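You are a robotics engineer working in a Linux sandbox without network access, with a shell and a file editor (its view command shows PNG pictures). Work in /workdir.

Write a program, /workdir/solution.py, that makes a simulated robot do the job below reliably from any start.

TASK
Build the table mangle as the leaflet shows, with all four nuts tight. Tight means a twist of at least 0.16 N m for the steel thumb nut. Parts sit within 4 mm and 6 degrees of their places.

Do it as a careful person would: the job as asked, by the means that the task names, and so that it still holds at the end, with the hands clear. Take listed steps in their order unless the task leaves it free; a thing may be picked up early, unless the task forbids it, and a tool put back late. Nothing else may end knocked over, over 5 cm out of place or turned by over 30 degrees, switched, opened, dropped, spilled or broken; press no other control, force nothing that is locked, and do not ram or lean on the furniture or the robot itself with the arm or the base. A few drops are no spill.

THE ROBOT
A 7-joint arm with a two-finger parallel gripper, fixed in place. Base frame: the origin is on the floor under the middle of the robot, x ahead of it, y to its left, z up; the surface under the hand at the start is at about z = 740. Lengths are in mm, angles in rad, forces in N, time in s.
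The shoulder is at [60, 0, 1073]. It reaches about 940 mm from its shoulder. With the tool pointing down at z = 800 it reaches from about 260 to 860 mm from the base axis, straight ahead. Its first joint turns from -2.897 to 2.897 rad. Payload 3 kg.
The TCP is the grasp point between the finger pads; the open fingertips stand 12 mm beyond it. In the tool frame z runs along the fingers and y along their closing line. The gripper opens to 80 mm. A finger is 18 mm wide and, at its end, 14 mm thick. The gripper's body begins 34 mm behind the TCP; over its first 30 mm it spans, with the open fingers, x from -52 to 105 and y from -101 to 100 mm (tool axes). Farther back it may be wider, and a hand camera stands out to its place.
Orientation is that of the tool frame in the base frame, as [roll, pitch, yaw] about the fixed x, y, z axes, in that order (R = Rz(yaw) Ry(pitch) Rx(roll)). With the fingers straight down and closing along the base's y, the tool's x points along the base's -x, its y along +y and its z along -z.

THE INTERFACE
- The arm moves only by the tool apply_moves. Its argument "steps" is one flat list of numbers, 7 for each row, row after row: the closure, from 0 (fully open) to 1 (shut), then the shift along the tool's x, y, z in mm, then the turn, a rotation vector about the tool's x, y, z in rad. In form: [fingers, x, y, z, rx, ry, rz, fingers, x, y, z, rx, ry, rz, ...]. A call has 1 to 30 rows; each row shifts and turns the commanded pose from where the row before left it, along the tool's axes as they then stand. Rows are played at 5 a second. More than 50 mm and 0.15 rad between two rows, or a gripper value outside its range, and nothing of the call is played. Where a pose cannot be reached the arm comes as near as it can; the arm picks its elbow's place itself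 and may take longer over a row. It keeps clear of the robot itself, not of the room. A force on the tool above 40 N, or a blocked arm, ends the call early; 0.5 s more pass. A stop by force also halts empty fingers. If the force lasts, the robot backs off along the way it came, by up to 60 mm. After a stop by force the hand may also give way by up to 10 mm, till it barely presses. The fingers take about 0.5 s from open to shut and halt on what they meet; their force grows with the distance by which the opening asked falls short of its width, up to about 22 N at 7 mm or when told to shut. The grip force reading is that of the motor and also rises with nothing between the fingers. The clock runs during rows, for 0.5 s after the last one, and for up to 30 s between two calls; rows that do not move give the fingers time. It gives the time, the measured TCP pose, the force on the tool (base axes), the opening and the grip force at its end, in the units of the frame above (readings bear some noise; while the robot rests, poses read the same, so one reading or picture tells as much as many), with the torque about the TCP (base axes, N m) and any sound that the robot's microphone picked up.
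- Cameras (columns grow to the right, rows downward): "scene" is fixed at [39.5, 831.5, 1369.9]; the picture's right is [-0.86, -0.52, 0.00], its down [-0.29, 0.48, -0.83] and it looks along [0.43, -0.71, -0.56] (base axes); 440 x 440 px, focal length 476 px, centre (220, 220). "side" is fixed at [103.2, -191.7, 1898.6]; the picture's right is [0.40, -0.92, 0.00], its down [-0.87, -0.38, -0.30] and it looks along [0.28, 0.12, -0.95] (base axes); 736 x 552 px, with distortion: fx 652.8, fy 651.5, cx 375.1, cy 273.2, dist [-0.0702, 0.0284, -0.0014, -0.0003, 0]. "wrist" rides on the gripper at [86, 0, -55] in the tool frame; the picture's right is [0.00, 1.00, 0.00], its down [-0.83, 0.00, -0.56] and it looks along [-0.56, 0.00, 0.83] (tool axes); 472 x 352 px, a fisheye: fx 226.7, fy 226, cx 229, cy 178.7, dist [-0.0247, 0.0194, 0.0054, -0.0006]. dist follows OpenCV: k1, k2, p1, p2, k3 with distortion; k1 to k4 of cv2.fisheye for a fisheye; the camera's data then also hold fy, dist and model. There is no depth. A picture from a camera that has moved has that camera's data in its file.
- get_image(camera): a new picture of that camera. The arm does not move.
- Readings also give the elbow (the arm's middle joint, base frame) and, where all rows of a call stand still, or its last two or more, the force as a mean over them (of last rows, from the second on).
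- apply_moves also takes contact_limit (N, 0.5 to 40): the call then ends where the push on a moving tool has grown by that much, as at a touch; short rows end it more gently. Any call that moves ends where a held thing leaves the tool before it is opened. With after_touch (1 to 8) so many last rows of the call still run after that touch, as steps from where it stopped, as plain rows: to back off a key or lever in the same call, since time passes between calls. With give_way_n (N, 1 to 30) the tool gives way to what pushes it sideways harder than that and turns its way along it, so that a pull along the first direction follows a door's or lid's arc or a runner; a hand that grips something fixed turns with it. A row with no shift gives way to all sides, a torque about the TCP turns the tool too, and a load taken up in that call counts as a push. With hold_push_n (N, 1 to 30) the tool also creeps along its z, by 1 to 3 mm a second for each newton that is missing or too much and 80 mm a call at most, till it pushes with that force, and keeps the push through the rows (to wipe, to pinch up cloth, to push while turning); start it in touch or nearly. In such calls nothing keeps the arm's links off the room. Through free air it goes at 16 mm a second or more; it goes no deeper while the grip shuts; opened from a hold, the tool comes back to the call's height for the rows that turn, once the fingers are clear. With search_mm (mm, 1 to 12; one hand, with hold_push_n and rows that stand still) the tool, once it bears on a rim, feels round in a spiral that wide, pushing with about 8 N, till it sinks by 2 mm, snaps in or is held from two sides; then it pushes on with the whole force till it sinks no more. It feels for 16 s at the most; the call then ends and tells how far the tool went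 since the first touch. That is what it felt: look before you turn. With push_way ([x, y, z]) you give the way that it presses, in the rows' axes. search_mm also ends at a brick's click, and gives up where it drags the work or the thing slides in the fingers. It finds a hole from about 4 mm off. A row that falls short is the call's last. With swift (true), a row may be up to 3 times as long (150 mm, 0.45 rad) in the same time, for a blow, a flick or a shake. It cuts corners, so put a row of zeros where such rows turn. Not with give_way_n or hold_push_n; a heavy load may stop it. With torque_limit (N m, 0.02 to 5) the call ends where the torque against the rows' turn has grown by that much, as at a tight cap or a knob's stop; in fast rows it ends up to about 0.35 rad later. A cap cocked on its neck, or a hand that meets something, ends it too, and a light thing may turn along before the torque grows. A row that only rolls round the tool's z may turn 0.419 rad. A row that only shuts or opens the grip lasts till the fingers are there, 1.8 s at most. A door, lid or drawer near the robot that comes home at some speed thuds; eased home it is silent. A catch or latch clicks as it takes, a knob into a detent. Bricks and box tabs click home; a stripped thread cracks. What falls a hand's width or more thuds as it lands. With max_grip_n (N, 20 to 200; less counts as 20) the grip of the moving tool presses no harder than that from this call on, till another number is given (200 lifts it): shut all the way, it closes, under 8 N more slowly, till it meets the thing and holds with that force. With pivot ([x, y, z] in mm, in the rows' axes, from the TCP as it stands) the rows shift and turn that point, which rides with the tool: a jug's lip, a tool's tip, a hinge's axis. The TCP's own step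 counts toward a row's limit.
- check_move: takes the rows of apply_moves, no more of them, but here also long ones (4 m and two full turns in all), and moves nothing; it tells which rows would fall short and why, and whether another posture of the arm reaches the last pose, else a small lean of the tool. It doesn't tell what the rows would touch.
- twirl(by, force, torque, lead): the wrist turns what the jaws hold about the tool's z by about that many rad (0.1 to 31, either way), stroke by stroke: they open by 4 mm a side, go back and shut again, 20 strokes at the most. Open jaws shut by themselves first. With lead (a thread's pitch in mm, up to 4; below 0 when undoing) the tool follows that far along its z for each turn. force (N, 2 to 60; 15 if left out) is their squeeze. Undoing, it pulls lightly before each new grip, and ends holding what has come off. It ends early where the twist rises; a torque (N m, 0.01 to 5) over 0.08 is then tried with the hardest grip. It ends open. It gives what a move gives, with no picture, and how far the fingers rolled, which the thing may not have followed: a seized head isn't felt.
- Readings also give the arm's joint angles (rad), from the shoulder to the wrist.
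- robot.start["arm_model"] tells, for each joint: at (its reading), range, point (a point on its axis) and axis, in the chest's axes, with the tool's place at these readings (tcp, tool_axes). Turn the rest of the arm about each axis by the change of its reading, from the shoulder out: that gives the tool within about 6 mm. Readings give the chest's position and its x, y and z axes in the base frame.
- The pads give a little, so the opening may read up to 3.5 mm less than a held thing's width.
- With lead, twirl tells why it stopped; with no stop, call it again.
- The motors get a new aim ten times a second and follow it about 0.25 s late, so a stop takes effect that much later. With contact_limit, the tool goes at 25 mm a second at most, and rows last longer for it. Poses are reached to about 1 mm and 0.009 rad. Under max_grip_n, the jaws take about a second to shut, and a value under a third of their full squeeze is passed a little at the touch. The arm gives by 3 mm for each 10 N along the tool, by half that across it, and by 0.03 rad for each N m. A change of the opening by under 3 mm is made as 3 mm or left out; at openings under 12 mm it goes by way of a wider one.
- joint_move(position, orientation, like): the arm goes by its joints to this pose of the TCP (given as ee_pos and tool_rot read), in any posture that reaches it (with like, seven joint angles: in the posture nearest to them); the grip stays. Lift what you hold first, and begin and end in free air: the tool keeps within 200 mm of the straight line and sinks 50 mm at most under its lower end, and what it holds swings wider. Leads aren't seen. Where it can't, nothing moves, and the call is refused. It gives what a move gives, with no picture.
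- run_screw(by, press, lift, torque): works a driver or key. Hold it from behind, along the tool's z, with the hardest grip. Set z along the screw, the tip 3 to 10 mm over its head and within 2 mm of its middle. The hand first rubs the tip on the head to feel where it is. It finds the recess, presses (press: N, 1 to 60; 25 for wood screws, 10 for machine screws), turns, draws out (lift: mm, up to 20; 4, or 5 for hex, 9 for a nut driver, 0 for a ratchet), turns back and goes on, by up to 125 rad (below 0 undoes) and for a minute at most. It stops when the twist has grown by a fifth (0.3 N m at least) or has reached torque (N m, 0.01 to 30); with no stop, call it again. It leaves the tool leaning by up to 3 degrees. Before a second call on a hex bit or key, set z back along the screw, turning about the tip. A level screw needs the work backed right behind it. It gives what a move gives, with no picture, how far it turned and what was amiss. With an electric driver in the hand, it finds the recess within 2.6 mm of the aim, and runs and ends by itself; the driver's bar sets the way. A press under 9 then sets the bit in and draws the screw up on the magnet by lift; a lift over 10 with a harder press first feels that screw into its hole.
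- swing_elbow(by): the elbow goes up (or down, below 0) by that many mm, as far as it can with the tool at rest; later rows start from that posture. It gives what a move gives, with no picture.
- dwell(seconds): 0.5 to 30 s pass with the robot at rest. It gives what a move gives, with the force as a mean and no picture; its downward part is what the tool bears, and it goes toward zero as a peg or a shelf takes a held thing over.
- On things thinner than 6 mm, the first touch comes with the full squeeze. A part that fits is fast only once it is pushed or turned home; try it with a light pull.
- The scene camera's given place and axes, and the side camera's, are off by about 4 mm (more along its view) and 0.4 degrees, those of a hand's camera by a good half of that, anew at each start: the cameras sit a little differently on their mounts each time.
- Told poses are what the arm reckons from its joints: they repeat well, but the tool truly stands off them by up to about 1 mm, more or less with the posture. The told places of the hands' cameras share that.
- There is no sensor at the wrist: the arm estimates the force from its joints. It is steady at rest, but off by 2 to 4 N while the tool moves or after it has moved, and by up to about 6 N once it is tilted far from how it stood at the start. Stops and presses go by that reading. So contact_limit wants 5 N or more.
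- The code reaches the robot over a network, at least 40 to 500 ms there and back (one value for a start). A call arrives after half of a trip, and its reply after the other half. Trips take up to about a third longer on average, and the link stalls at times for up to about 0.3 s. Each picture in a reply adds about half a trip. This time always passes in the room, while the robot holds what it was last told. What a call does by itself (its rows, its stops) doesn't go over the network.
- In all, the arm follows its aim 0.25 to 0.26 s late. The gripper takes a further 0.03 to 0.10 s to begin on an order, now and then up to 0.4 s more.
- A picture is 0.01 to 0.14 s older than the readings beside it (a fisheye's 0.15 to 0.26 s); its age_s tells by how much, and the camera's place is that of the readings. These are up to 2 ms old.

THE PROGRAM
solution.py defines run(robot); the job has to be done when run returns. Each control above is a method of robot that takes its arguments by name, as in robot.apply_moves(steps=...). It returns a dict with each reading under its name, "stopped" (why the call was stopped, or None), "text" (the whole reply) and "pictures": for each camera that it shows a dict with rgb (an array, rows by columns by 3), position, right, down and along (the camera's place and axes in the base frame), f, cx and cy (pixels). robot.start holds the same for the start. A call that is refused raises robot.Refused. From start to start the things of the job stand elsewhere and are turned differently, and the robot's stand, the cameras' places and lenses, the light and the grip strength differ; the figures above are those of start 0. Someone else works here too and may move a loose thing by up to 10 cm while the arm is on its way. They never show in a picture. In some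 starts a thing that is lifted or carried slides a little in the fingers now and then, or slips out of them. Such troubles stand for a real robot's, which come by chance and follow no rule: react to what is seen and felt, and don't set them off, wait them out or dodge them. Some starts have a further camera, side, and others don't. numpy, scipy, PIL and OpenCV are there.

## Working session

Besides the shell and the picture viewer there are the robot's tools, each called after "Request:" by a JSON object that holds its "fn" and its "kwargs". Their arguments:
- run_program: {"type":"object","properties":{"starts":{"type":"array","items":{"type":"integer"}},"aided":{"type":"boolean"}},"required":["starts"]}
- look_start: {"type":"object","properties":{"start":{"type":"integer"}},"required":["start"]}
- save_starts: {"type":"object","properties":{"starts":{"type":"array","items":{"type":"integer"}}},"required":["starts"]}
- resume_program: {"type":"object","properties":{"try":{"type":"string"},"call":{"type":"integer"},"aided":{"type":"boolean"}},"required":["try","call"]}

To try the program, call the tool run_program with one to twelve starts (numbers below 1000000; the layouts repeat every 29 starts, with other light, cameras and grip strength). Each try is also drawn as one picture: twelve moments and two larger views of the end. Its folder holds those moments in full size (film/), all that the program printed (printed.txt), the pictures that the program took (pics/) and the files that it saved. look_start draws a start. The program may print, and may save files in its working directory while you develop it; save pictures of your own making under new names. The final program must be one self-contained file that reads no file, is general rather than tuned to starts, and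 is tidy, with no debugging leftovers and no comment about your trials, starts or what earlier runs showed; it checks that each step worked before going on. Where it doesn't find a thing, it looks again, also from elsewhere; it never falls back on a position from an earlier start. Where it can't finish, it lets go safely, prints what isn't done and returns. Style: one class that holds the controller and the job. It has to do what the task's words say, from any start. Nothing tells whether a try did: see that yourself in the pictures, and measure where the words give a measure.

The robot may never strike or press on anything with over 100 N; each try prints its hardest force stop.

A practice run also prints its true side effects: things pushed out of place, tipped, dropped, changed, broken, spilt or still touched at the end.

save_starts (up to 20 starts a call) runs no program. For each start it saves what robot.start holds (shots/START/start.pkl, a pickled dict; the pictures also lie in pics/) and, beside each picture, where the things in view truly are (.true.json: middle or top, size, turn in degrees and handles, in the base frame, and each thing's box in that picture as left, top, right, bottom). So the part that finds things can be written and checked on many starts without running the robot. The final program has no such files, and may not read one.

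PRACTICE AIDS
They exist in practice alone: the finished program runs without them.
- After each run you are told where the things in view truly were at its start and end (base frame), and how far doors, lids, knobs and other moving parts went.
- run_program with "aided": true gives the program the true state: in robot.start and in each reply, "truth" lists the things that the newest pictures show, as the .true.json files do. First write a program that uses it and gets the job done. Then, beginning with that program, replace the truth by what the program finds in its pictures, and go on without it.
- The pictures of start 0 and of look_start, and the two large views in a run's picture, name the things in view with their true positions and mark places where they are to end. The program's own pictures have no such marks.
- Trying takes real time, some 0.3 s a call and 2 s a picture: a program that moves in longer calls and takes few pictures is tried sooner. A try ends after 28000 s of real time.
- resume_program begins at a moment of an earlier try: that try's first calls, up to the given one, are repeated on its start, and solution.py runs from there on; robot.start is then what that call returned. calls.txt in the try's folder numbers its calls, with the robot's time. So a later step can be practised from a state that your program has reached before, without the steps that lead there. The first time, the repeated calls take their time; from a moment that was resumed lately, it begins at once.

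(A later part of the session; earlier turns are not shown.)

```bash
cd /workdir; cat dev/src/e_arm.py dev/src/f_grips.py
```

```text
# ---------------------------------------------------------------- the arm's reach

SHOULDER = np.array([60.0, 0.0, 1073.0])
UPPER_ARM, FOREARM, FOREARM_KINK = 326.6, 392.8, 12.1 * DEG
WRIST_BACK, WRIST_SIDE = 207.0, 88.0
STRETCH, ROLL = (218.0, 714.0), (-3.60, 2.03)
FOREARM_SOLIDS = bundle([box((-380, 50), (-70, 70), (-55, 55))])


def posture(poses):
    """For tool poses: the distance from shoulder to wrist, about where the last joint stands, and the forearm's pose."""
    poses = np.asarray(poses).reshape(-1, 4, 4)
    along, back = poses[:, :3, 2], poses[:, :3, 3] - WRIST_BACK * poses[:, :3, 2] - SHOULDER
    outward = unit(back * (1, 1, 0))

    def square(v):
        return v - (v * along).sum(1, keepdims=True) * along

    side = unit(square(outward))
    for _ in range(3):
        wrist = back - WRIST_SIDE * side
        stretch = np.linalg.norm(wrist, axis=1)
        bend = np.arccos(np.clip((FOREARM ** 2 + stretch ** 2 - UPPER_ARM ** 2) / (2 * FOREARM * stretch), -1, 1))
        slope = (np.arcsin(wrist[:, 2] / stretch) - bend - FOREARM_KINK)[:, None]
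        forearm = unit(wrist * (1, 1, 0)) * np.cos(slope) + Z * np.sin(slope)
        side = unit(square(forearm) * np.sign((forearm * side).sum(1, keepdims=True)) + 0.2 * square(outward))
    roll = np.arctan2((side * poses[:, :3, 1]).sum(1), -(side * poses[:, :3, 0]).sum(1))
    frames, level = np.tile(np.eye(4), (len(poses), 1, 1)), unit(np.cross(Z, wrist))
    frames[:, :3] = np.stack([forearm, level, np.cross(forearm, level), wrist + SHOULDER], -1)
    return stretch, wrap(roll - np.mean(ROLL)) + np.mean(ROLL), frames


def spare_reach(poses):
    """How far, roughly in mm, each pose lies inside the arm's reach; below 0 it is out of reach."""
    stretch, roll, _ = posture(poses)
    return np.min([stretch - STRETCH[0], STRETCH[1] - stretch, 200 * (roll - ROLL[0]), 200 * (ROLL[1] - roll)], axis=0)


def headroom(solids, poses):
    """For each pose, the height of the solids' lowest point over the table."""
    up = poses[:, 2, :3]
    depth = np.abs(np.einsum("pj,sjk->psk", up, solids.R) * solids.half)
    depth = np.where(solids.round, np.hypot(depth[..., 0], depth[..., 1]), depth[..., 0] + depth[..., 1]) + depth[..., 2]
    return np.min(up @ solids.centre.T - depth, 1) + poses[:, 2, 3] - TABLE


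def room_at(poses, mover, obstacles):
    """For each tool pose, the least room that the mover and the forearm have."""
    forearm = posture(poses)[2]
    return np.min([clearance(mover, poses, obstacles), clearance(FOREARM_SOLIDS, forearm, obstacles),
                   headroom(FOREARM_SOLIDS, forearm)], axis=0)


def to_polar(T):
    """Bearing and radius from the shoulder, height, the tool's spin from the bearing, and its lean."""
    x, y, _ = T[:3, 3] - SHOULDER
    bearing = np.arctan2(y, x)
    lean = unit(np.cross(-Z, T[:3, 2])) * np.arccos(np.clip(-T[2, 2], -1, 1))
    middle = np.pi - posture(T)[1][0]
    spin = wrap(heading(rot(-lean) @ T[:3, :3]) - bearing - middle) + middle
    return np.r_[bearing, np.hypot(x, y), T[2, 3], spin, (rot(-Z * bearing) @ lean)[:2]]


def from_polar(values):
    values = np.atleast_2d(values)
    bearing, radius, z, spin = values.T[:4]
    poses = np.tile(np.eye(4), (len(values), 1, 1))
    poses[:, :3, :3] = rot(np.outer(bearing, Z)) @ rot(np.c_[values[:, 4:], 0 * z]) @ pointing_down(spin[:, None])
    poses[:, :3, 3] = np.c_[SHOULDER[0] + radius * np.cos(bearing), radius * np.sin(bearing), z]
    return poses


def line(start, goal, stride, turn=0.12):
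    """Evenly spaced poses from just after the start to the goal."""
    distance, angle = gap_between(start, goal)
    count = int(max(1, np.ceil(distance / stride), np.ceil(angle / turn)))
    return [between(start, goal, share) for share in np.arange(1, count + 1) / count]


def cheapest_path(cost, lengths, start, goal):
    """The cheapest way between two cells of a grid of costs whose cells have these lengths, or None."""
    index = np.arange(cost.size).reshape(cost.shape)
    froms, tos, weights = [], [], []
    for step in itertools.product((0, 1), (-1, 0, 1), (-1, 0, 1)):
        here = tuple(slice(max(0, -d), n - max(0, d)) for d, n in zip(step, cost.shape))
        there = tuple(slice(max(0, d), n - max(0, -d)) for d, n in zip(step, cost.shape))
        weight = (cost[here] + cost[there]) * (np.linalg.norm(np.multiply(step, lengths)) + 1e-6)
        open_ = np.isfinite(weight)
        froms.append(index[here][open_])
        tos.append(index[there][open_])
        weights.append(weight[open_])
    graph = csr_matrix((np.concatenate(weights), (np.concatenate(froms), np.concatenate(tos))), (cost.size,) * 2)
    before = csgraph.dijkstra(graph, indices=index[start], return_predecessors=True)[1]
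    path = [index[goal]]
    while path[-1] != index[start]:
        if before[path[-1]] < 0:
            return None
        path.append(before[path[-1]])
    return path[::-1]


def plan_route(start, goal, mover, obstacles, laden):
    """Poses that take the tool round the obstacles. A laden hand stays low, so that a slip would do little harm."""
    a, b = to_polar(start), to_polar(goal)
    b[0] = a[0] + wrap(b[0] - a[0])
    change = b - a
    across = np.hypot(change[0] * max(a[1], b[1]), change[1])
    count = int(max(across / 25, abs(change[2]) / 25, abs(change[3]) / 0.13, np.linalg.norm(change[4:]) / 0.1)) + 1
    rises, swerves = np.arange(-16, 22) * 15.0, np.arange(-4, 5) * 25.0
    ends = (0, 16, 4), (count, 16, 4)
    share = np.linspace(0, 1, count + 1)[:, None]
    for turning in (share, np.minimum(2 * share, 1), np.maximum(2 * share - 1, 0)):
        grid = np.zeros((count + 1, len(rises), len(swerves), 6))
        grid += np.c_[a[:3] + share * change[:3], a[3:] + turning * change[3:]][:, None, None]
        grid[..., 2] += rises[:, None]
        grid[..., 1] += swerves
        cells = grid.reshape(-1, 6)
        poses = from_polar(cells)
        spare = spare_reach(poses)
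        room = np.full(len(poses), -1.0)
        lowest = headroom(mover, poses)
        usable = (spare >= min(0, *spare_reach([start, goal])) - 0.1) & (lowest > -3) & (cells[:, 2] < max(1080, a[2], b[2]) + 1)
        room[usable] = room_at(poses[usable], mover, obstacles)
        cost = (1 + 0.4 * (30 - room) + 0.5 * np.maximum(0, (30 if laden else 60) - lowest) + 0.2 * np.maximum(0, 15 - spare)
                + np.maximum(lowest, 0) / (40 if laden else 600)).reshape(grid.shape[:3])
        room, usable = room.reshape(cost.shape), usable.reshape(cost.shape)
        allowed = usable & (room >= 12)
        for i, level, middle in ends:
            allowed[i, level:, middle] |= usable[i, level:, middle] & (room[i, level:, middle] >= room[i, level, middle] - 0.5)
        path = cheapest_path(np.where(allowed, cost, np.inf), (max(across / count, 10), 15, 25), *ends)
        if path is not None:
            points = cells[path]
            points[1:-1] = (points[:-2] + 2 * points[1:-1] + points[2:]) / 4
            return list(from_polar(points[1:]))
    return None


def paced(start, poses, stride, turn=0.14):
    """The way through the poses, cut into rows of about the given stride and turn."""
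    fine = [start]
    for T in poses:
        fine += line(fine[-1], T, stride / 4, turn / 4)
    rows = [start]
    for T, following in zip(fine[1:], fine[2:]):
        distance, angle = gap_between(rows[-1], following)
        if distance > stride or angle > turn:
            rows.append(T)
    return rows[1:] + [fine[-1]]


def vantages(point, distance, obstacles, spin=np.pi):
    """Tool poses from which the hand's camera has the point in mid view; steep looks with a spin near this one first."""
    x, y, _ = point - SHOULDER
    leans = np.array([(0, 0), (0, 15), (0, -15), (0, 30), (0, -30), (15, 0), (-15, 0)]) * DEG
    values = np.array([(np.arctan2(y, x), 0, 0, turn, *lean) for turn in np.arange(90, 361, 30) * DEG for lean in leans])
    poses = from_polar(values)
    sight = poses[:, :3, :3] @ unit((-0.42, 0, 1))
    poses[:, :3, 3] = point - distance * sight - poses[:, :3, :3] @ LENS[:3, 3]
    cost = np.arccos(-sight[:, 2]) + 0.4 * np.linalg.norm(values[:, 4:], axis=1) + 0.3 * np.abs(values[:, 3] - spin)
    good = (spare_reach(poses) > 15) & (room_at(poses, hand(80), obstacles) > 20) & (headroom(hand(80), poses) > 60)
    return [poses[i] for i in np.argsort(cost) if good[i]]


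# ---------------------------------------------------------------- grips

HOVER = 60.0  # the hand comes in straight along its fingers from this far
SKIM = 1.6  # the fingertips stay this far over what a part lies on
LEANS = (0, 15, -15, 27, -27, 37, -37, 46, -46, 60, -60)
TURNED_OVER = pose(R=rot(X * np.pi))
HALF_TURNS = [pose(), pose(R=rot(Z * np.pi))]


def backed(T, by):
    return T @ pose((0, 0, -by))


def righted(shape, T, up=Z):
    """The same part at the same place, its frame chosen as upright as its symmetry allows."""
    if shape.form == "roller":
        y = unit(np.cross(up, T[:3, 0]))
        return pose(T[:3, 3], np.c_[T[:3, 0], y, np.cross(T[:3, 0], y)])
    return T @ TURNED_OVER if shape.either_way_up and T[:3, 2] @ up < 0 else T


def building_grips(shape, T):
    """The grips with which a part lying at T can be built in."""
    if T[2, 2] < 0.97:
        return []
    turns = [(half, 0) for half in HALF_TURNS]
    if shape.form == "collar":
        turns = [(pose(R=rot(Z * angle)), 0) for angle in np.arange(0, 360, 15) * DEG]
    elif shape.form == "roller":
        turns = [(half @ pose(R=rot(X * roll * DEG)), abs(roll) / 8) for half in HALF_TURNS for roll in (0, -12, 12, -24, 24)]
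    elif shape.half[0] > 50:
        turns = [(half @ pose(X * along), along / 8) for half in HALF_TURNS for along in (0, 18, 36)]
    return [Record(tool=T @ turn @ pose(shape.grip, pointing_down(0)), width=2 * shape.half[1], cost=cost)
            for turn, cost in turns]


def closing_lines(shape, T):
    """The directions across which the fingers can take a part, with its widths there."""
    axes = T[:3, :3].T
    if shape.form == "roller":
        return [(rot(axes[0] * roll * DEG) @ axes[1], 2 * shape.half[1]) for roll in (0, -20, 20)]
    if shape.form == "collar":
        across = [axes.T @ out for out in ring(16)[:8]] if abs(axes[2, 2]) > 0.9 else [unit(np.cross(Z, axes[2]))]
        lines = [(way, 2 * shape.half[0]) for way in across] + [(axes[2], 2 * shape.half[2])]
    else:
        lines = [(way, 2 * half) for way, half in zip(axes, shape.half) if half < 39]
    return [(way, width) for way, width in lines if abs(way[2]) < 0.6]


def other_grips(shape, T):
    """Grips that only serve to move a part: leaning ones, off-centre ones, shallow ones and those by the ends."""
    hull = moved(T, shape.hull) - T[:3, 3]
    floor, grips = max(0, headroom(shape.solids, T[None])[0]) * (shape.form != "roller"), []
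    for (way, width), side in itertools.product(closing_lines(shape, T), SIDES):
        y = side * way
        x = unit(np.cross(Z, y))
        up, length = np.cross(y, x), np.abs(T[:3, :3].T @ x) @ shape.half
        top = 0 if shape.form == "roller" else np.max(hull @ up)
        for lean, along in itertools.product(LEANS, (0, 0.35, -0.35, 0.65, -0.65) if length > 30 else (0,)):
            tool = pose(T[:3, 3] + along * length * x + max(top - 14, 0) * up, np.c_[x, y, -up] @ rot(Y * lean * DEG))
            tips = headroom(fingers(round(width)), tool[None])[0]
            rises = [max(0, floor + SKIM - tips, SKIM - headroom(hand(80), tool[None])[0])]
            highest = T[2, 3] - TABLE + top * up[2] - 7 - tips
            if shape.form == "bar" and (abs(along) > 0.5 or width > 70) and highest > rises[0] + 4:
                rises.append(highest)
            cost = abs(lean) / 10 + abs(along) * length / 15 + 3 * (width > 70) + 8 * abs(y[2])
            grips += [Record(tool=shifted(tool, Z * rise), width=width, cost=cost + rise / 5)
                      for rise in rises if rise <= max(highest, 0) + 1e-6]
    return grips


def approach_room(tools, opening, obstacles):
    """For each tool pose, the least room and the least spare reach on the straight way in."""
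    poses = np.concatenate([backed(tools, by) for by in (2.5, 15, 30, 45, HOVER)])
    spare = spare_reach(poses).reshape(5, -1).min(0)
    return room_at(poses, hand(opening), obstacles).reshape(5, -1).min(0), spare


def usable_grips(grips, obstacles, least_room=2.5):
    """Those grips that the arm can get to, each with the opening to come in with; the best first."""
    usable = []
    for width in {grip.width for grip in grips}:
        left = [grip for grip in grips if grip.width == width]
        for gap in (7, 3.5):
            opening = round(min(width + 2 * gap, 80))
            room, spare = approach_room(np.array([grip.tool for grip in left]), opening, obstacles) if left else ([], [])
            for grip, r, s in zip(left, room, spare):
                if r >= least_room and s > 4:
                    roll = abs(posture(grip.tool)[1][0] + 0.4)
                    cost = grip.cost + 0.6 * max(0, 9 - r) + 0.15 * max(0, 20 - s) + 0.4 * roll + (gap < 5)
                    usable.append(Record(**{**vars(grip), "cost": cost}, opening=opening))
            left = [grip for grip, r, s in zip(left, room, spare) if r < 8 and s > 4]
    return sorted(usable, key=lambda grip: grip.cost)


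def turns_to_upright(shape, T):
    """How many quarter turns a part lying roughly like T is from upright."""
    up = righted(shape, T)[2, 2]
    return 0 if up > 0.75 else 1 if up > -0.75 else 2


def ways_to_lay(shape, in_hand):
    """Poses, above the origin, in which the hand can lay down a part that it holds; the best first.

    Each comes with its cost. A part that cannot be turned far enough is let go aslant, to tip the rest of the way."""
    way, options = in_hand[1, :3], []
    if shape.form == "roller":
        in_hand = righted(shape, in_hand, -Z)
        ups = [Z]
    else:
        ups = [sign * axis for axis in np.eye(3) for sign in SIDES if abs(axis @ way) < 0.3]
        if shape.form == "collar" and abs(way[2]) < 0.3:
            ups = [Z, -Z]
    for up, short in itertools.product(ups, (0, 9, -9, 18, -18)):
        y = unit(in_hand[1, :3] - (in_hand[1, :3] @ up) * up)
        R = rot(Y * short * DEG) @ np.array([np.cross(y, up), y, up])
        T = pose((0, 0, TABLE), R)
        tool = T @ inv(in_hand)
        rest = -headroom(shape.solids, T[None])[0]
        fall = max(0, SKIM - 0.5 - headroom(hand(40), tool[None])[0] - rest)
        lean = np.arccos(np.clip(-tool[2, 2], -1, 1)) / DEG
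        if fall < 7 and lean < 62 and (short == 0 or lean > 20):
            turns = turns_to_upright(shape, T)
            options.append(Record(pose=shifted(T, Z * (rest + fall)), turns=turns, cost=100 * turns + abs(short) / 3 + fall + lean / 10))
    return sorted(options, key=lambda option: option.cost)


def free_places(shape, lay, in_hand, opening, spots, outline, obstacles, later):
    """Poses at the spots, within an outline, where the hand can lay a part down and take it up again among `later` solids."""
    turned = np.array([pose(R=rot(Z * turn)) @ lay.pose for turn in np.arange(0, 360, 30) * DEG])
    overhang = (shape.hull @ np.swapaxes(turned[:, :2, :3], 1, 2) @ outline[:, :2].T).max(1) + outline[:, 2]
    for spot in spots:
        poses = pose((*spot, 0)) @ turned[(overhang + outline[:, :2] @ spot < 0).all(1)]
        poses = poses[clearance(shape.solids, poses, obstacles) >= 22 + 8 * (abs(lay.pose[2, 2]) < 0.995)]
        if len(poses):
            room, spare = approach_room(poses @ inv(in_hand), opening, obstacles)
            for i in np.argsort(np.abs(posture(poses @ inv(in_hand))[1] + 0.4)):
                rest = pose((*spot, 0), rot(Z * heading(poses[i]))) @ shape.rests[0]
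                if room[i] > 8 and spare[i] > 15 and usable_grips(building_grips(shape, rest), later, 8):
                    yield poses[i]


def seat_for(shape, seat, in_hand):
    """The part's pose on its seat, turned by its symmetry to suit the hand that holds it."""
    choices = [seat @ half for half in HALF_TURNS[:1 if shape is SHAPES["crank roller"] else 2]]
    if shape.form == "collar":
        choices = [seat @ half @ pose(R=rot(Z * heading(inv(in_hand))).T) for half in HALF_TURNS]
    return min(choices, key=lambda T: abs(posture(T @ inv(in_hand))[1][0] + 0.4))
```

```bash
cd /workdir; sed -n 1,330p dev/src/g_job.py
```

```text
# ---------------------------------------------------------------- the job

def is_at(T, place):
    return T is not None and (np.array(gap_between(T, place)) < (3, 4 * DEG)).all()


class Setback(Exception):
    """Something went wrong that a fresh look and another try may mend."""


class MangleBuilder:
    def __init__(self, robot):
        self.robot = robot
        self.bias = np.zeros(3)  # of the tool's told place against the camera's
        self.read(robot.start)
        self.aim = self.tool
        self.closure = max(0.0, 1 - self.opening / 80)
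        self.mount = np.eye(4)
        self.base = None
        self.fixed = []  # fixtures, and parts that are built in
        self.loose = []
        self.held = None  # its pose is in the tool's frame
        self.lost = []  # places where something went missing
        self.outline = None  # the stretch of table that the kit was laid out on
        self.left = list(STEPS)

    # ------------------------------------------------------------ moving

    def read(self, reply):
        self.reply = reply
        self.tool = pose(reply["ee_pos"] - self.bias, Rotation.from_euler("xyz", reply["tool_rot"]).as_matrix())
        self.opening = reply["gripper_width"]

    def rows(self, poses):
        steps = [inv(last) @ T for last, T in zip([self.aim] + poses, poses)]
        return [float(value) for step in steps for value in (self.closure, *step[:3, 3], *rotvec(step[:3, :3]))]

    def play(self, poses, **options):
        """Moves through the poses. Returns False where a touch ends the move; any other stop is a setback."""
        for i in range(0, len(poses), 30):
            start, chunk = self.aim, poses[i:i + 30]
            self.read(self.robot.apply_moves(steps=self.rows(chunk), **options))
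            stop = self.reply["stopped"] or next((key for key in self.reply if key.startswith("out of reach")), None)
            log('play', len(chunk), options, stop, self.tool[:3, 3], (self.tool[:3,3]-chunk[-1][:3,3]), self.opening, self.reply['wrist_force'], *[l for l in self.reply['text'].split('\n') if 'heard' in l])
            if stop and "row's line" in stop:
                self.aim = min(line(start, chunk[-1], 0.1), key=lambda T: gap_between(T, self.tool)[0])
                return False
            if stop:
                self.aim = self.tool
                if "left the tool" in stop:
                    self.lose_hold()
                raise Setback(stop)
            self.aim = chunk[-1]
        return True

    def trim(self):
        """In free air, half of what the arm misses its aim by is taken to be lasting."""
        self.aim = between(self.aim, self.tool, 0.5)

    def go(self, goal, pace, limit=None):
        """Moves straight to a pose, `pace` mm a row. With a limit it returns False at a touch of that force."""
        return self.play(line(self.aim, goal, pace, 0.05) + [goal], **({"contact_limit": limit} if limit else {}))

    def settle(self, goal):
        """Takes the tool to a pose close by and trims off what it misses that pose by."""
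        for _ in range(3):
            self.go(goal, 8)
            self.trim()
            distance, angle = gap_between(self.tool, goal)
            if distance < 0.7 and angle < 0.007:
                break

    def open_to(self, opening, **options):
        closure = float(np.clip(1 - opening / 80, 0, 1))
        if abs(closure - self.closure) > 0.01:
            self.closure = closure
            self.play([self.aim] * 3, **options)

    def obstacles(self, but=None):
        return solids_of([thing for thing in self.fixed + self.loose if thing is not but])

    def mover(self):
        solids = [hand(round(self.opening))]
        return joined(solids + [solids_of([self.held])] if self.held else solids)

    def travel(self, goal):
        """Goes to a pose round all known things. Returns False, short of it, where there is no way."""
        route = plan_route(self.aim, goal, self.mover(), self.obstacles(), self.held is not None)
        if route is None:
            log('no route')
            return False
        poses = paced(self.aim, route, 28 if self.held else 42) + [goal] * 2
        for i in range(0, len(poses), 30):
            if "would fall short" in self.robot.check_move(steps=self.rows(poses[i:i + 30])):
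                log('would fall short')
                return False
            self.play(poses[i:i + 30])
        self.trim()
        return True

    def withdraw(self, way=None):
        """Backs the hand out, along its fingers, till it has room."""
        way = -self.aim[:3, 2] if way is None else way
        backs = np.arange(10, 150, 5.0)
        poses = np.array([shifted(self.aim, way * by) for by in backs])
        room = np.where(spare_reach(poses) > 0, clearance(self.mover(), poses, self.obstacles()), -99)
        self.go(poses[np.argmax(np.minimum(room, 16))], 10)

    # ------------------------------------------------------------ seeing

    def look(self):
        picture = self.robot.get_image(camera="wrist")["pictures"]["wrist"]
        tool = camera_pose(picture) @ inv(LENS)
        drift = (self.tool - tool)[:3, 3]
        self.bias, self.tool, self.aim = self.bias + drift, shifted(self.tool, -drift), shifted(self.aim, -drift)
        view = make_view(picture, solids_at(joined([fingers(round(self.opening)), PALM]), tool))
        view.tool, view.pose = tool, view.told @ self.mount
        return view if self.base is None else sort_colours(view, self.base)

    def look_at(self, point, distance, spin=np.pi):
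        """A list of one view of the point, or an empty one where the hand cannot get to see it."""
        self.open_to(80)
        for T in vantages(point, distance, self.obstacles(), spin)[:5]:
            if self.travel(T):
                return [self.look()]
        return []

    def over_base(self, x, y, z, direction, lean=(0, 0)):
        return self.base @ pose((x, y, z), rot(np.multiply((*lean, 0), DEG)) @ pointing_down(direction * DEG))

    def locate_base(self):
        """Finds the base, and from views all round it how the hand's camera sits on its mount."""
        views = [make_view(picture) for name, picture in self.robot.start["pictures"].items() if name in ("scene", "wrist")]
        self.fixed = [Record(kind="base", pose=pose((2000, 0, 0)))]
        for bearing in (None, 0, 0.7, -0.7, 1.4, -1.4):
            if bearing is not None and self.travel(from_polar((bearing, 480, 1075, np.pi, 0, 0))[0]):
                views.append(self.look())
            self.base = find_base(views)
            if self.base is not None and self.calibrate():
                return
        raise Setback("the base was not found")

    def calibrate(self):
        self.fixed = [Record(kind="base", pose=self.base)]
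        if not self.travel(self.over_base(-20, 0, 300, 180)):
            return False
        first = self.look()
        self.base = find_base([first])
        result = self.base is not None and fit(SHAPES["base"], self.base, [first], (8, 8, 0, 0, 0, 0.03), search=10)
        log('base', result)
        if not result or result.score < 0.35:
            return False
        self.base = self.fixed[0].pose = result.pose
        views = []
        for direction, lean in ((180, (0, 18)), (180, (0, -15)), (180, (18, 0)), (180, (-18, 0)), (110, (0, 0)), (180, (0, 0)),
                                (230, (0, 0)), (280, (0, 0)), (330, (0, 0))):
            T = self.over_base(-10, 0, 205, direction, lean)
            if spare_reach(T)[0] > 10 and self.travel(T):
                views.append(self.look())
        result = fit(SHAPES["base"], self.base, views, (3, 3, 0.5, 0, 0, 0.01), search=6, mount=self.mount)
        log('calibrated', len(views), result.score, result.pose[:3, 3], heading(result.pose) / DEG, result.mount[:3, 3], rotvec(result.mount[:3, :3]) / DEG)
        if result.score < 0.45:
            return False
        self.base, self.mount = result.pose, result.mount
        self.fixed = [Record(kind="base", pose=self.base)]
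        first.pose = first.told @ self.mount
        leaflet = find_leaflet([sort_colours(view, self.base) for view in [first] + views], self.base)
        log('leaflet', leaflet and (leaflet.score, (inv(self.base) @ leaflet.pose)[:3, 3]))
        if leaflet:
            self.fixed.append(Record(kind="leaflet", pose=leaflet.pose))
        return True

    def missing(self, kind):
        return sum(seat.kind == kind for seat in self.left) - sum(thing.kind == kind for thing in self.loose + [self.held] if thing)

    def take_stock(self, views, tumbled=False):
        """Forgets loose parts that the views show to be gone, and adds those that they show anew."""
        for thing in list(self.loose):
            shape, others = SHAPES[thing.kind], [other for other in self.fixed + self.loose if other is not thing]
            near = [view for view in views if np.linalg.norm(view.pose[:3, 3] - thing.pose[:3, 3]) < 380]
            match, sighted = outline_match(shape, thing.pose[None], near, [evidence(view, shape.colour, others) for view in near])
            if sighted[0] > 0.5 and match[0] < -0.3:
                log('gone', thing.kind, match, sighted)
                self.forget(thing)
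        for kind in SHAPES:
            while self.missing(kind) > 0:
                found = [find_part(kind, views, self.fixed + self.loose, aslant) for aslant in (False, True)[:1 + tumbled]]
                best = max(filter(None, found), key=lambda result: result.merit - 0.1 * result.tumbled, default=None)
                if best is None:
                    break
                log('found', kind, '%.2f' % best.merit, best.tumbled, best.pose[:3, 3], best.pose[2, :3])
                self.add_loose(kind, best.pose, best.tumbled)

    def add_loose(self, kind, T, tumbled=False):
        self.loose.append(Record(kind=kind, pose=righted(SHAPES[kind], T), tumbled=tumbled, tried=[], checked=False))
        if kind == "crank roller" and not tumbled and abs(T[2, 3] - TABLE - RACK_HEIGHT) < 4:
            self.fixed = [thing for thing in self.fixed if thing.kind != "rack"] + [Record(kind="rack", pose=self.loose[-1].pose)]

    def forget(self, thing):
        self.loose = [other for other in self.loose if other is not thing]
        self.lost.append(thing.pose[:3, 3])

    def survey(self, kinds, enough):
        """Looks the table over, from up to three sides, till `enough` holds for what is missing of each kind."""
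        for spin, distance in ((180, 320), (300, 270), (90, 270)):
            if all(enough(kind) for kind in kinds):
                return
            views = []
            for x, y in ((-150, 160), (-150, 460), (90, 460), (90, 160), (90, -160), (90, -460), (-150, -460), (-150, -160)):
                views += self.look_at(moved(self.base, (x, y, 0)), distance, spin * DEG)
            self.take_stock(views)

    def take_inventory(self):
        self.survey(SHAPES, lambda kind: not self.missing(kind))
        points = np.concatenate([moved(thing.pose, SHAPES[thing.kind].hull) for thing in self.fixed[:1] + self.loose])
        self.outline = ConvexHull(points[:, :2]).equations

    def search(self, kind):
        """Looks for missing parts of this kind: where things went missing, then all over the table."""
        while self.lost and self.missing(kind):
            point, views = self.lost.pop() * (1, 1, 0) + TABLE * Z, []
            for spin in (180, 270, 90, 360):
                views += self.look_at(point, 260, spin * DEG)
                if len(views) > 1 and self.missing(kind):
                    self.take_stock(views, tumbled=True)
                if not self.missing(kind):
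                    break
        self.survey([kind], lambda kind: any(thing.kind == kind for thing in self.loose))

    # ------------------------------------------------------------ taking and laying down

    def grips(self, thing, choices):
        """The usable ones of a loose part's grips, less those that have failed."""
        grips = usable_grips(choices(SHAPES[thing.kind], thing.pose), self.obstacles(thing))
        return [grip for grip in grips if all(np.dot(gap_between(grip.tool, T), (1, 40)) > 4 for T in thing.tried)]

    def take(self, thing, grip):
        """Comes in over a loose part, looks at it again, grips it and lifts it."""
        shape = SHAPES[thing.kind]
        log('TAKE', thing.kind, (inv(self.base) @ thing.pose)[:3, 3], 'w', grip.width, grip.opening, 'lean %.0f' % np.degrees(np.arccos(min(1, -grip.tool[2, 2]))), 'cost %.1f' % grip.cost)
        thing.tried.append(grip.tool)
        self.open_to(grip.opening)
        if not self.travel(backed(grip.tool, HOVER)):
            raise Setback(f"no way to the {thing.kind}")
        view = self.look()
        self.take_stock([view])
        others = [other for other in self.fixed + self.loose if other is not thing]
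        result = refine(thing.kind, thing.pose, [view], others, thing.tumbled)
        log('hover', '%.2f %.2f' % (result.merit, result.score), result.pose[:3, 3] - thing.pose[:3, 3])
        if result.merit < REAL - 0.1 or all(other is not thing for other in self.loose):
            self.forget(thing)
            raise Setback(f"the {thing.kind} is not where it was")
        tool = result.pose @ inv(thing.pose) @ grip.tool
        thing.pose = result.pose
        room, spare = approach_room(tool[None], grip.opening, solids_of(others))
        if room[0] < 1 or spare[0] < 0:
            raise Setback(f"no room round the {thing.kind}")
        self.settle(backed(tool, 38))
        if not self.go(backed(tool, 5), 4, 12):
            raise Setback(f"the fingers met something at the {thing.kind}")
        self.go(tool, 1.5, 10)
        self.open_to(0, max_grip_n=20 if thing.kind == "red buffer" else 200)
        if not -0.3 * grip.width < self.opening - grip.width < 2:
            self.open_to(grip.opening)
            raise Setback(f"the grip missed the {thing.kind}")
        in_hand = inv(self.tool) @ thing.pose
        in_hand[:3, 3] -= Y * (in_hand[1, 3] - (inv(tool) @ thing.pose)[1, 3])
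        self.loose = [other for other in self.loose if other is not thing]
        self.held = Record(kind=thing.kind, pose=in_hand, width=self.opening, opening=grip.opening)
        self.go(backed(tool, 30), 8)
        self.check_hold()

    def lose_hold(self):
        if self.held:
            self.held = None
            self.lost.append(self.tool[:3, 3])

    def check_hold(self):
        if self.held is None or abs(self.opening - self.held.width) > 4:
            self.lose_hold()
            raise Setback("the part slipped out")

    def measure_hold(self, view):
        """Finds from a view how the held part sits in the fingers. It may have slid, most likely downward."""
        self.check_hold()
        shape, start = SHAPES[self.held.kind], view.tool @ self.held.pose
        large = shape.form != "collar"  # one view does not tell how far off a small part is
        turn = 0.015 if shape.half[0] > 50 else 0.03 * large
        still, slid = (np.array((large * scale, 0.6, scale, 0.004, turn * scale, 0.004)) for scale in (0.7, 4))
        best = fit(shape, start, [view], still, view.tool[:3, :3])
        log('  hold %.2f n%d' % (best.score, best.count), (inv(view.tool) @ best.pose)[:3, 3] - self.held.pose[:3, 3], rotvec((inv(view.tool) @ best.pose)[:3, :3] @ self.held.pose[:3, :3].T) / DEG)
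        for drop in (0, 7, 14, 21):
            result = fit(shape, shifted(start, -Z * drop), [view], slid, view.tool[:3, :3], search=16)
            log('  slid %.2f n%d' % (result.score, result.count), (inv(view.tool) @ result.pose)[:3, 3] - self.held.pose[:3, 3], rotvec((inv(view.tool) @ result.pose)[:3, :3] @ self.held.pose[:3, :3].T) / DEG)
            if result.score > best.score + 0.05:
                best = result
            if best.score > 0.55:
                break
        if best.score < 0.25:
            raise Setback(f"the {self.held.kind} sits badly in the fingers")
        self.held.pose = inv(view.tool) @ best.pose

    def solids_before(self, kind):
        """All that will stand on the table when the last part of this kind is due."""
        last = max(i for i, seat in enumerate(STEPS) if seat.kind == kind)
        return solids_of(self.fixed + [Record(kind=seat.kind, pose=self.base @ seat.pose) for seat in STEPS[:last]])

    def places(self, kind, in_hand, opening, near, most_turns, but=None):
        """Poses in which a held part can be laid down on a free stretch of table, the nearest first."""
        shape, obstacles = SHAPES[kind], self.obstacles(but)
        spots = moved(self.base, list(itertools.product(range(-210, 240, 20), range(-540, 560, 20), [0])))[:, :2]
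        spots = spots[np.argsort(np.linalg.norm(spots - near[:2], axis=1))]
        later = joined([obstacles, self.solids_before(kind)])
        for lay in ways_to_lay(shape, in_hand)[:2]:
            if lay.turns <= most_turns:
                yield from free_places(shape, lay, in_hand, opening, spots, self.outline, obstacles, later)

    def lay_aside(self):
        """Lays the held part down where it is easy to take up again."""
        kind, shape = self.held.kind, SHAPES[self.held.kind]
        for T in itertools.islice(self.places(kind, self.held.pose, self.held.opening, self.tool[:3, 3], 2), 0, 12, 2):
            tool = T @ inv(self.held.pose)
            if self.travel(shifted(tool, Z * 25)):
                break
        else:
            raise Setback(f"no place to lay the {kind}")
        log('LAY', kind, (inv(self.base) @ T)[:3, 3], T[2, :3])
        self.settle(shifted(tool, Z * 12))
```

```bash
cd /workdir; sed -n 330,640p dev/src/g_job.py
```

```text
        self.settle(shifted(tool, Z * 12))
        self.go(tool, 1.5, 10)
        self.check_hold()
        self.let_go()
        if abs(T[2, 2]) > 0.995:
            self.add_loose(kind, pose((*T[:2, 3], 0), rot(Z * heading(T))) @ shape.rests[-(shape.form == "roller")])
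        else:
            self.lost.append(T[:3, 3])
        self.go(backed(tool, HOVER), 10)

    def let_go(self, gap=None):
        opening = self.held.opening if gap is None else 2 * SHAPES[self.held.kind].half[1] + 2 * gap
        self.held = None
        self.open_to(opening)

    def move_aside(self, thing):
        """Moves a loose part to a better place, or turns it nearer upright. Returns False if no grip serves."""
        shape = SHAPES[thing.kind]
        turns = max(0, turns_to_upright(shape, thing.pose) - 1)
        options = [(grip, ways_to_lay(shape, inv(grip.tool) @ thing.pose)) for grip in self.grips(thing, other_grips)]
        options = sorted(((grip.cost + lays[0].cost, grip) for grip, lays in options if lays and lays[0].turns <= turns), key=lambda o: o[0])
        for _, grip in options[:4]:
            if next(self.places(thing.kind, inv(grip.tool) @ thing.pose, grip.opening, thing.pose[:3, 3], turns, thing), None) is not None:
                self.take(thing, grip)
                self.lay_aside()
                return True
        return False

    def clear_the_way(self):
        """Moves loose parts away from the base if the growing mangle would shut them in."""
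        for thing in [thing for thing in self.loose if not thing.checked]:
            shape, later = SHAPES[thing.kind], self.solids_before(thing.kind)
            thing.checked = (bool(usable_grips(building_grips(shape, thing.pose), later, 5))
                             or any(grip.cost < 7 for grip in usable_grips(other_grips(shape, thing.pose), later, 5)))
            if not thing.checked and any(other is thing for other in self.loose):
                log('CLEAR', thing.kind)
                self.move_aside(thing)

    def in_the_way(self, thing):
        """The loose parts that hinder that grip on a part which the fewest of them hinder."""
        shape, others = SHAPES[thing.kind], [other for other in self.loose if other is not thing]
        grips = usable_grips(building_grips(shape, thing.pose) + other_grips(shape, thing.pose), solids_of(self.fixed))
        hindering = [[other for other in others if approach_room(grip.tool[None], grip.opening, solids_of([other]))[0][0] < 3]
                     for grip in grips[:12]]
        return min(filter(None, hindering), key=len, default=[])

    def fetch(self, kind):
        """Takes up a part of this kind with a grip that is fit for building."""
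        for _ in range(6):
            if self.missing(kind):
                self.search(kind)
            things = [thing for thing in self.loose if thing.kind == kind]
            if not things:
                raise Setback(f"no {kind} was found")
            options = [(thing, grip) for thing in things for grip in self.grips(thing, building_grips)[:1]]
            if options:
                return self.take(*min(options, key=lambda option: option[1].cost))
            if not (any(self.move_aside(thing) for thing in things)
                    or any(self.move_aside(other) for thing in things for other in self.in_the_way(thing))):
                break
        for thing in things:
            self.forget(thing)
        raise Setback(f"the {kind} cannot be taken up")

    # ------------------------------------------------------------ building

    def aim_at(self, seat, height):
        """Brings the held part this high over its seat and looks. Returns the tool's pose for the part on its seat."""
        shape = SHAPES[self.held.kind]
        self.held.pose = righted(shape, self.held.pose, -Z)
        place = inv(self.base) @ seat_for(shape, self.base @ seat.pose, self.held.pose)
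        goal = shifted(self.base @ place @ inv(self.held.pose), Z * height)
        if gap_between(self.aim, goal)[0] > 15 and not self.travel(goal):
            raise Setback(f"no way to the base with the {seat.kind}")
        view = self.look()
        self.measure_hold(view)
        others = solids_of(self.fixed[1:] + [Record(kind=seat.kind, pose=view.tool @ self.held.pose)])
        result = fit(SHAPES["base"], self.base, [view], (0.7, 0.7, 0.3, 0, 0, 0.002), others=others)
        log('  base %.2f n%d' % (result.score, result.count), (result.pose @ place)[:3, 3] - (self.base @ place)[:3, 3])
        return (result.pose if result.score > 0.4 else self.base) @ place @ inv(self.held.pose)

    def let_go_height(self, goal):
        """How far over the goal the hand has to stop, lest its opened fingers touch the mangle."""
        heights = np.arange(0, 40, 1.0)
        opening = round(2 * SHAPES[self.held.kind].half[1] + 7)
        room = clearance(fingers(opening), [shifted(goal, Z * height) for height in heights], solids_of(self.fixed))
        return heights[room < 0.5].max(initial=-1) + 1

    def held_bottom(self):
        """The height of the held part's underside over the table."""
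        return (self.tool @ self.held.pose)[2, 3] - SHAPES[self.held.kind].half[2] - TABLE

    def feel_past(self, edge):
        """Feels round in a spiral till the held part sinks past an edge at this height. Returns whether it did."""
        self.read(self.robot.apply_moves(steps=self.rows([self.aim] * 3), hold_push_n=8, search_mm=4))
        log('  feel', self.reply['stopped'], self.tool[:3, 3] - self.aim[:3, 3], self.reply.get('the tool went since the first touch'))
        self.aim = self.tool
        self.check_hold()
        return self.held_bottom() < edge - 4

    def thread(self, seat):
        """Brings the held part down over the tips of its rods. Returns the tool's pose for the part on its seat."""
        entry = ROD_TOP - seat.pose[2, 3] + SHAPES[seat.kind].half[2]
        for _ in range(3):
            goal = self.aim_at(seat, entry + 18)
            self.settle(shifted(goal, Z * (entry + 3)))
            if self.go(shifted(goal, Z * (entry - 6)), 1, 8):
                return goal
            self.check_hold()
            if self.feel_past(ROD_TOP):
                return pose((*self.tool[:2, 3], goal[2, 3]), goal[:3, :3])
            self.go(shifted(goal, Z * (entry + 18)), 4)
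        raise Setback(f"the {seat.kind} does not go on its rods")

    def put_on_rods(self, seat):
        goal = self.thread(seat)
        height = max(self.let_go_height(goal), TABLE + ROD_TOP - ROD_ROOM - goal[2, 3])
        log('  let go at', height)
        if not self.go(shifted(goal, Z * height), 2.5, 12) and self.held_bottom() > ROD_LEDGE - 4 and self.feel_past(ROD_LEDGE):
            self.go(pose((*self.tool[:2, 3], goal[2, 3] + height), goal[:3, :3]), 2.5, 12)
        self.check_hold()
        self.let_go(3.5)

    def lay_in(self, seat):
        """Lowers the pan or a roller between the rods."""
        entry = ROD_TOP + 18 - seat.pose[2, 3] + SHAPES[seat.kind].half[2]
        goal = self.aim_at(seat, entry)
        self.settle(shifted(goal, Z * entry))
        if not self.go(shifted(goal, Z * 33), 3, 12):
            raise Setback(f"the {seat.kind} met something above its seat")
        for _ in range(3):
            goal = self.aim_at(seat, 33)
            height = self.let_go_height(goal)
            self.settle(shifted(goal, Z * 30))
            self.go(shifted(goal, Z * height), 1.5, 10)
            log('  laid at', height, self.tool[:3, 3] - goal[:3, 3])
            if self.tool[2, 3] - goal[2, 3] < height + (3 if seat.kind == "drip pan" else 7):
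                self.check_hold()
                return self.let_go(3.5)
            self.go(shifted(goal, Z * 33), 4)
        raise Setback(f"the {seat.kind} does not sink into its seat")

    def screw_on(self, seat):
        goal = self.thread(seat)
        self.go(shifted(goal, Z * (THREAD_LENGTH - 1)), 0.7, 8)
        self.check_hold()
        self.held = None
        self.tighten()
        log('  nut height', self.tool[2, 3] - goal[2, 3])

    def tighten(self):
        """Turns the nut between the fingers down till it is tight."""
        for _ in range(3):
            self.read(self.robot.twirl(by=22, force=15, torque=NUT_TORQUE, lead=NUT_PITCH))
            log('twirl', self.reply['stopped'], self.tool[:3, 3], self.opening, [l for l in self.reply['text'].split('\n') if 'rolled' in l or 'heard' in l])
            self.aim, self.closure = self.tool, 1 - self.opening / 80
            if "torque asked for" in (self.reply["stopped"] or ""):
                return
        raise Setback("the nut does not come tight")

    def hook_on(self, seat):
        """Hooks the board on its pegs aslant, as the roller leaves no room for a finger behind it."""
        goal = self.aim_at(seat, 125)
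        pivot = self.base @ pose((PEG_X, 0, PEG_TOP))
        board = inv(pivot) @ shifted(goal @ self.held.pose, Z * (PEG_TOP - seat.pose[2, 3] + SHAPES[seat.kind].half[2]))

        def aslant(angle, sunk, back=0):
            return backed(pivot @ pose((0, 0, -sunk), rot(-Y * angle * DEG)) @ board @ inv(self.held.pose), back)

        if not self.travel(aslant(24, 0, 50)):
            raise Setback("no way to the pegs")
        self.measure_hold(self.look())
        self.go(aslant(24, 0, 10), 4, 12)
        self.settle(aslant(24, 0, 8))
        way = [aslant(*step) for step in ((24, -2), (24, 0), (23, 1.5), (22, 3), (20, 4), (18, 5))]
        self.play(paced(self.aim, way, 1, 0.02), contact_limit=12)
        self.check_hold()
        self.let_go(2)
        self.go(backed(self.aim, 50), 4)

    # ------------------------------------------------------------ checking

    def inspect(self, seat):
        """Looks at a seat, from up to three sides. Returns the pose of the part on it or above it, or None."""
        shape, place = SHAPES[seat.kind], self.base @ seat.pose
        x, y, z = seat.pose[:3, 3]
        others, views, found = solids_of(self.fixed[:-1]), [], None
        free = shape.form in ("pan", "roller")
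        spread = (1 + free, 1 + 2 * free, 3, 0.03 * (shape.half[0] > 50), 0.03 + 0.1 * (shape.form == "board"), 0.015 * free)
        rises = np.arange(0, 25 if shape.half[0] > 50 else ROD_TOP - z + shape.half[2] + 5, 6)
        self.open_to(80)
        for stand in ((min(x, 0) - 55, 0.4 * y, 235, 180), (x, y + 50, 235, 90), (x, y - 50, 235, 270)):
            if self.travel(self.over_base(*stand)):
                views.append(self.look())
                fits = [fit(shape, shifted(place, Z * rise), views, spread, self.base[:3, :3], others) for rise in rises]
                best = max(fits, key=lambda result: result.score + 0.05 * (result is fits[0]))
                log('  seat %.2f first %.2f rest %.2f' % (best.score, fits[0].score, max(f.score for f in fits[2:])), 'n%d' % best.count, (inv(self.base) @ best.pose)[:3, 3] - seat.pose[:3, 3], '%.1f deg' % (gap_between(best.pose, place)[1] / DEG), 'match %.1f' % outline_match(shape, best.pose[None], views, [evidence(view, shape.colour, self.fixed[:-1]) for view in views])[0][0])
                found = best.pose if best.score > 0.45 else None
                if is_at(found, place):
                    break
        return found

    def come_down(self, point, opening, limit):
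        """Lowers the empty hand, between the rods if need be, to a point of the base's frame or to a touch."""
        self.open_to(opening)
        above = self.over_base(*point[:2], max(point[2], ROD_TOP) + 30, 180)
        if not self.travel(above):
            raise Setback("no way to the mangle")
        self.settle(above)
        return self.go(self.over_base(*point, 180), 2.5, limit)

    def press_down(self, seat):
        """Nudges a part that has caught on its rods or pegs down to its seat."""
        shape = SHAPES[seat.kind]
        self.come_down(seat.pose[:3, 3] + (-9 * (shape.form == "board"), 0, shape.half[2] + FINGERTIP), 13, 15)
        self.withdraw()

    def tighten_at(self, T):
        """Grips the nut at T and turns it tight."""
        if not self.come_down(moved(inv(self.base), T[:3, 3]) + SHAPES["thumb nut"].grip + Z, 36, 10):
            raise Setback("the fingers met something at a nut")
        self.tighten()
        self.withdraw()

    def confirm(self, seat):
        """Makes sure that the part that was last let go is on its seat, or else counts it as loose again."""
        shape, place = SHAPES[seat.kind], self.base @ seat.pose
        self.fixed.append(Record(kind=seat.kind, pose=place))
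        self.withdraw()
        for _ in range(4):
            T = self.inspect(seat)
            if is_at(T, place):
                return
            if T is None or shape.form in ("pan", "roller"):
                break
            if seat.kind == "thumb nut":
                self.tighten_at(T)
            else:
                self.press_down(seat)
        self.fixed.pop()
        if T is None:
            self.lost.append(place[:3, 3])
        else:
            self.add_loose(seat.kind, shifted(T, Z * max(0, place[2, 3] - T[2, 3])), True)
        raise Setback(f"the {seat.kind} is not on its seat")

    # ------------------------------------------------------------ the whole job

    def build(self, seat):
        self.clear_the_way()
        self.fetch(seat.kind)
        ways = {"pan": self.lay_in, "roller": self.lay_in, "board": self.hook_on}
        install = self.screw_on if seat.kind == "thumb nut" else ways.get(SHAPES[seat.kind].form, self.put_on_rods)
        try:
            install(seat)
        except Setback:  # a part that slips out right over its seat may well have come to rest on it
            log('setback in install')
            if self.held or np.linalg.norm((self.tool - self.base @ seat.pose)[:2, 3]) > 65:
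                raise
        self.confirm(seat)
        self.left.pop(0)

    def recover(self):
        """Backs off, and lays down what the hand still holds."""
        if self.held:
            self.withdraw(Z)
            self.lay_aside()
        else:
            self.withdraw()

    def persist(self, action, *details):
        """Does an action, and after a setback tries it again, several times."""
        for attempt in range(8):
            try:
                if attempt:
                    self.recover()
                return action(*details)
            except (Setback, self.robot.Refused) as setback:
                log('SETBACK', setback)
                trouble = setback
        raise Setback(trouble)

    def run(self):
        unchecked = [seat for seat in STEPS if seat.kind == "thumb nut"]
        try:
            self.persist(self.locate_base)
            self.persist(self.take_inventory)
            for seat in STEPS:
                log('STEP', len(STEPS) - len(self.left), seat.kind, 'clock', self.reply['clock'])
                self.persist(self.build, seat)
            while unchecked:
                self.persist(self.tighten_at, self.base @ unchecked[0].pose)
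                unchecked.pop(0)
        except Setback as setback:
            print(f"Gave up: {setback}.")
            print("Not built in:", ", ".join(seat.kind for seat in self.left) or "nothing")
            print("Nuts not checked for tightness:", len(unchecked))
        with suppress(Setback, self.robot.Refused):
            self.recover()
            self.travel(self.over_base(-120, 0, 300, 180))


def run(robot):
    MangleBuilder(robot).run()
```

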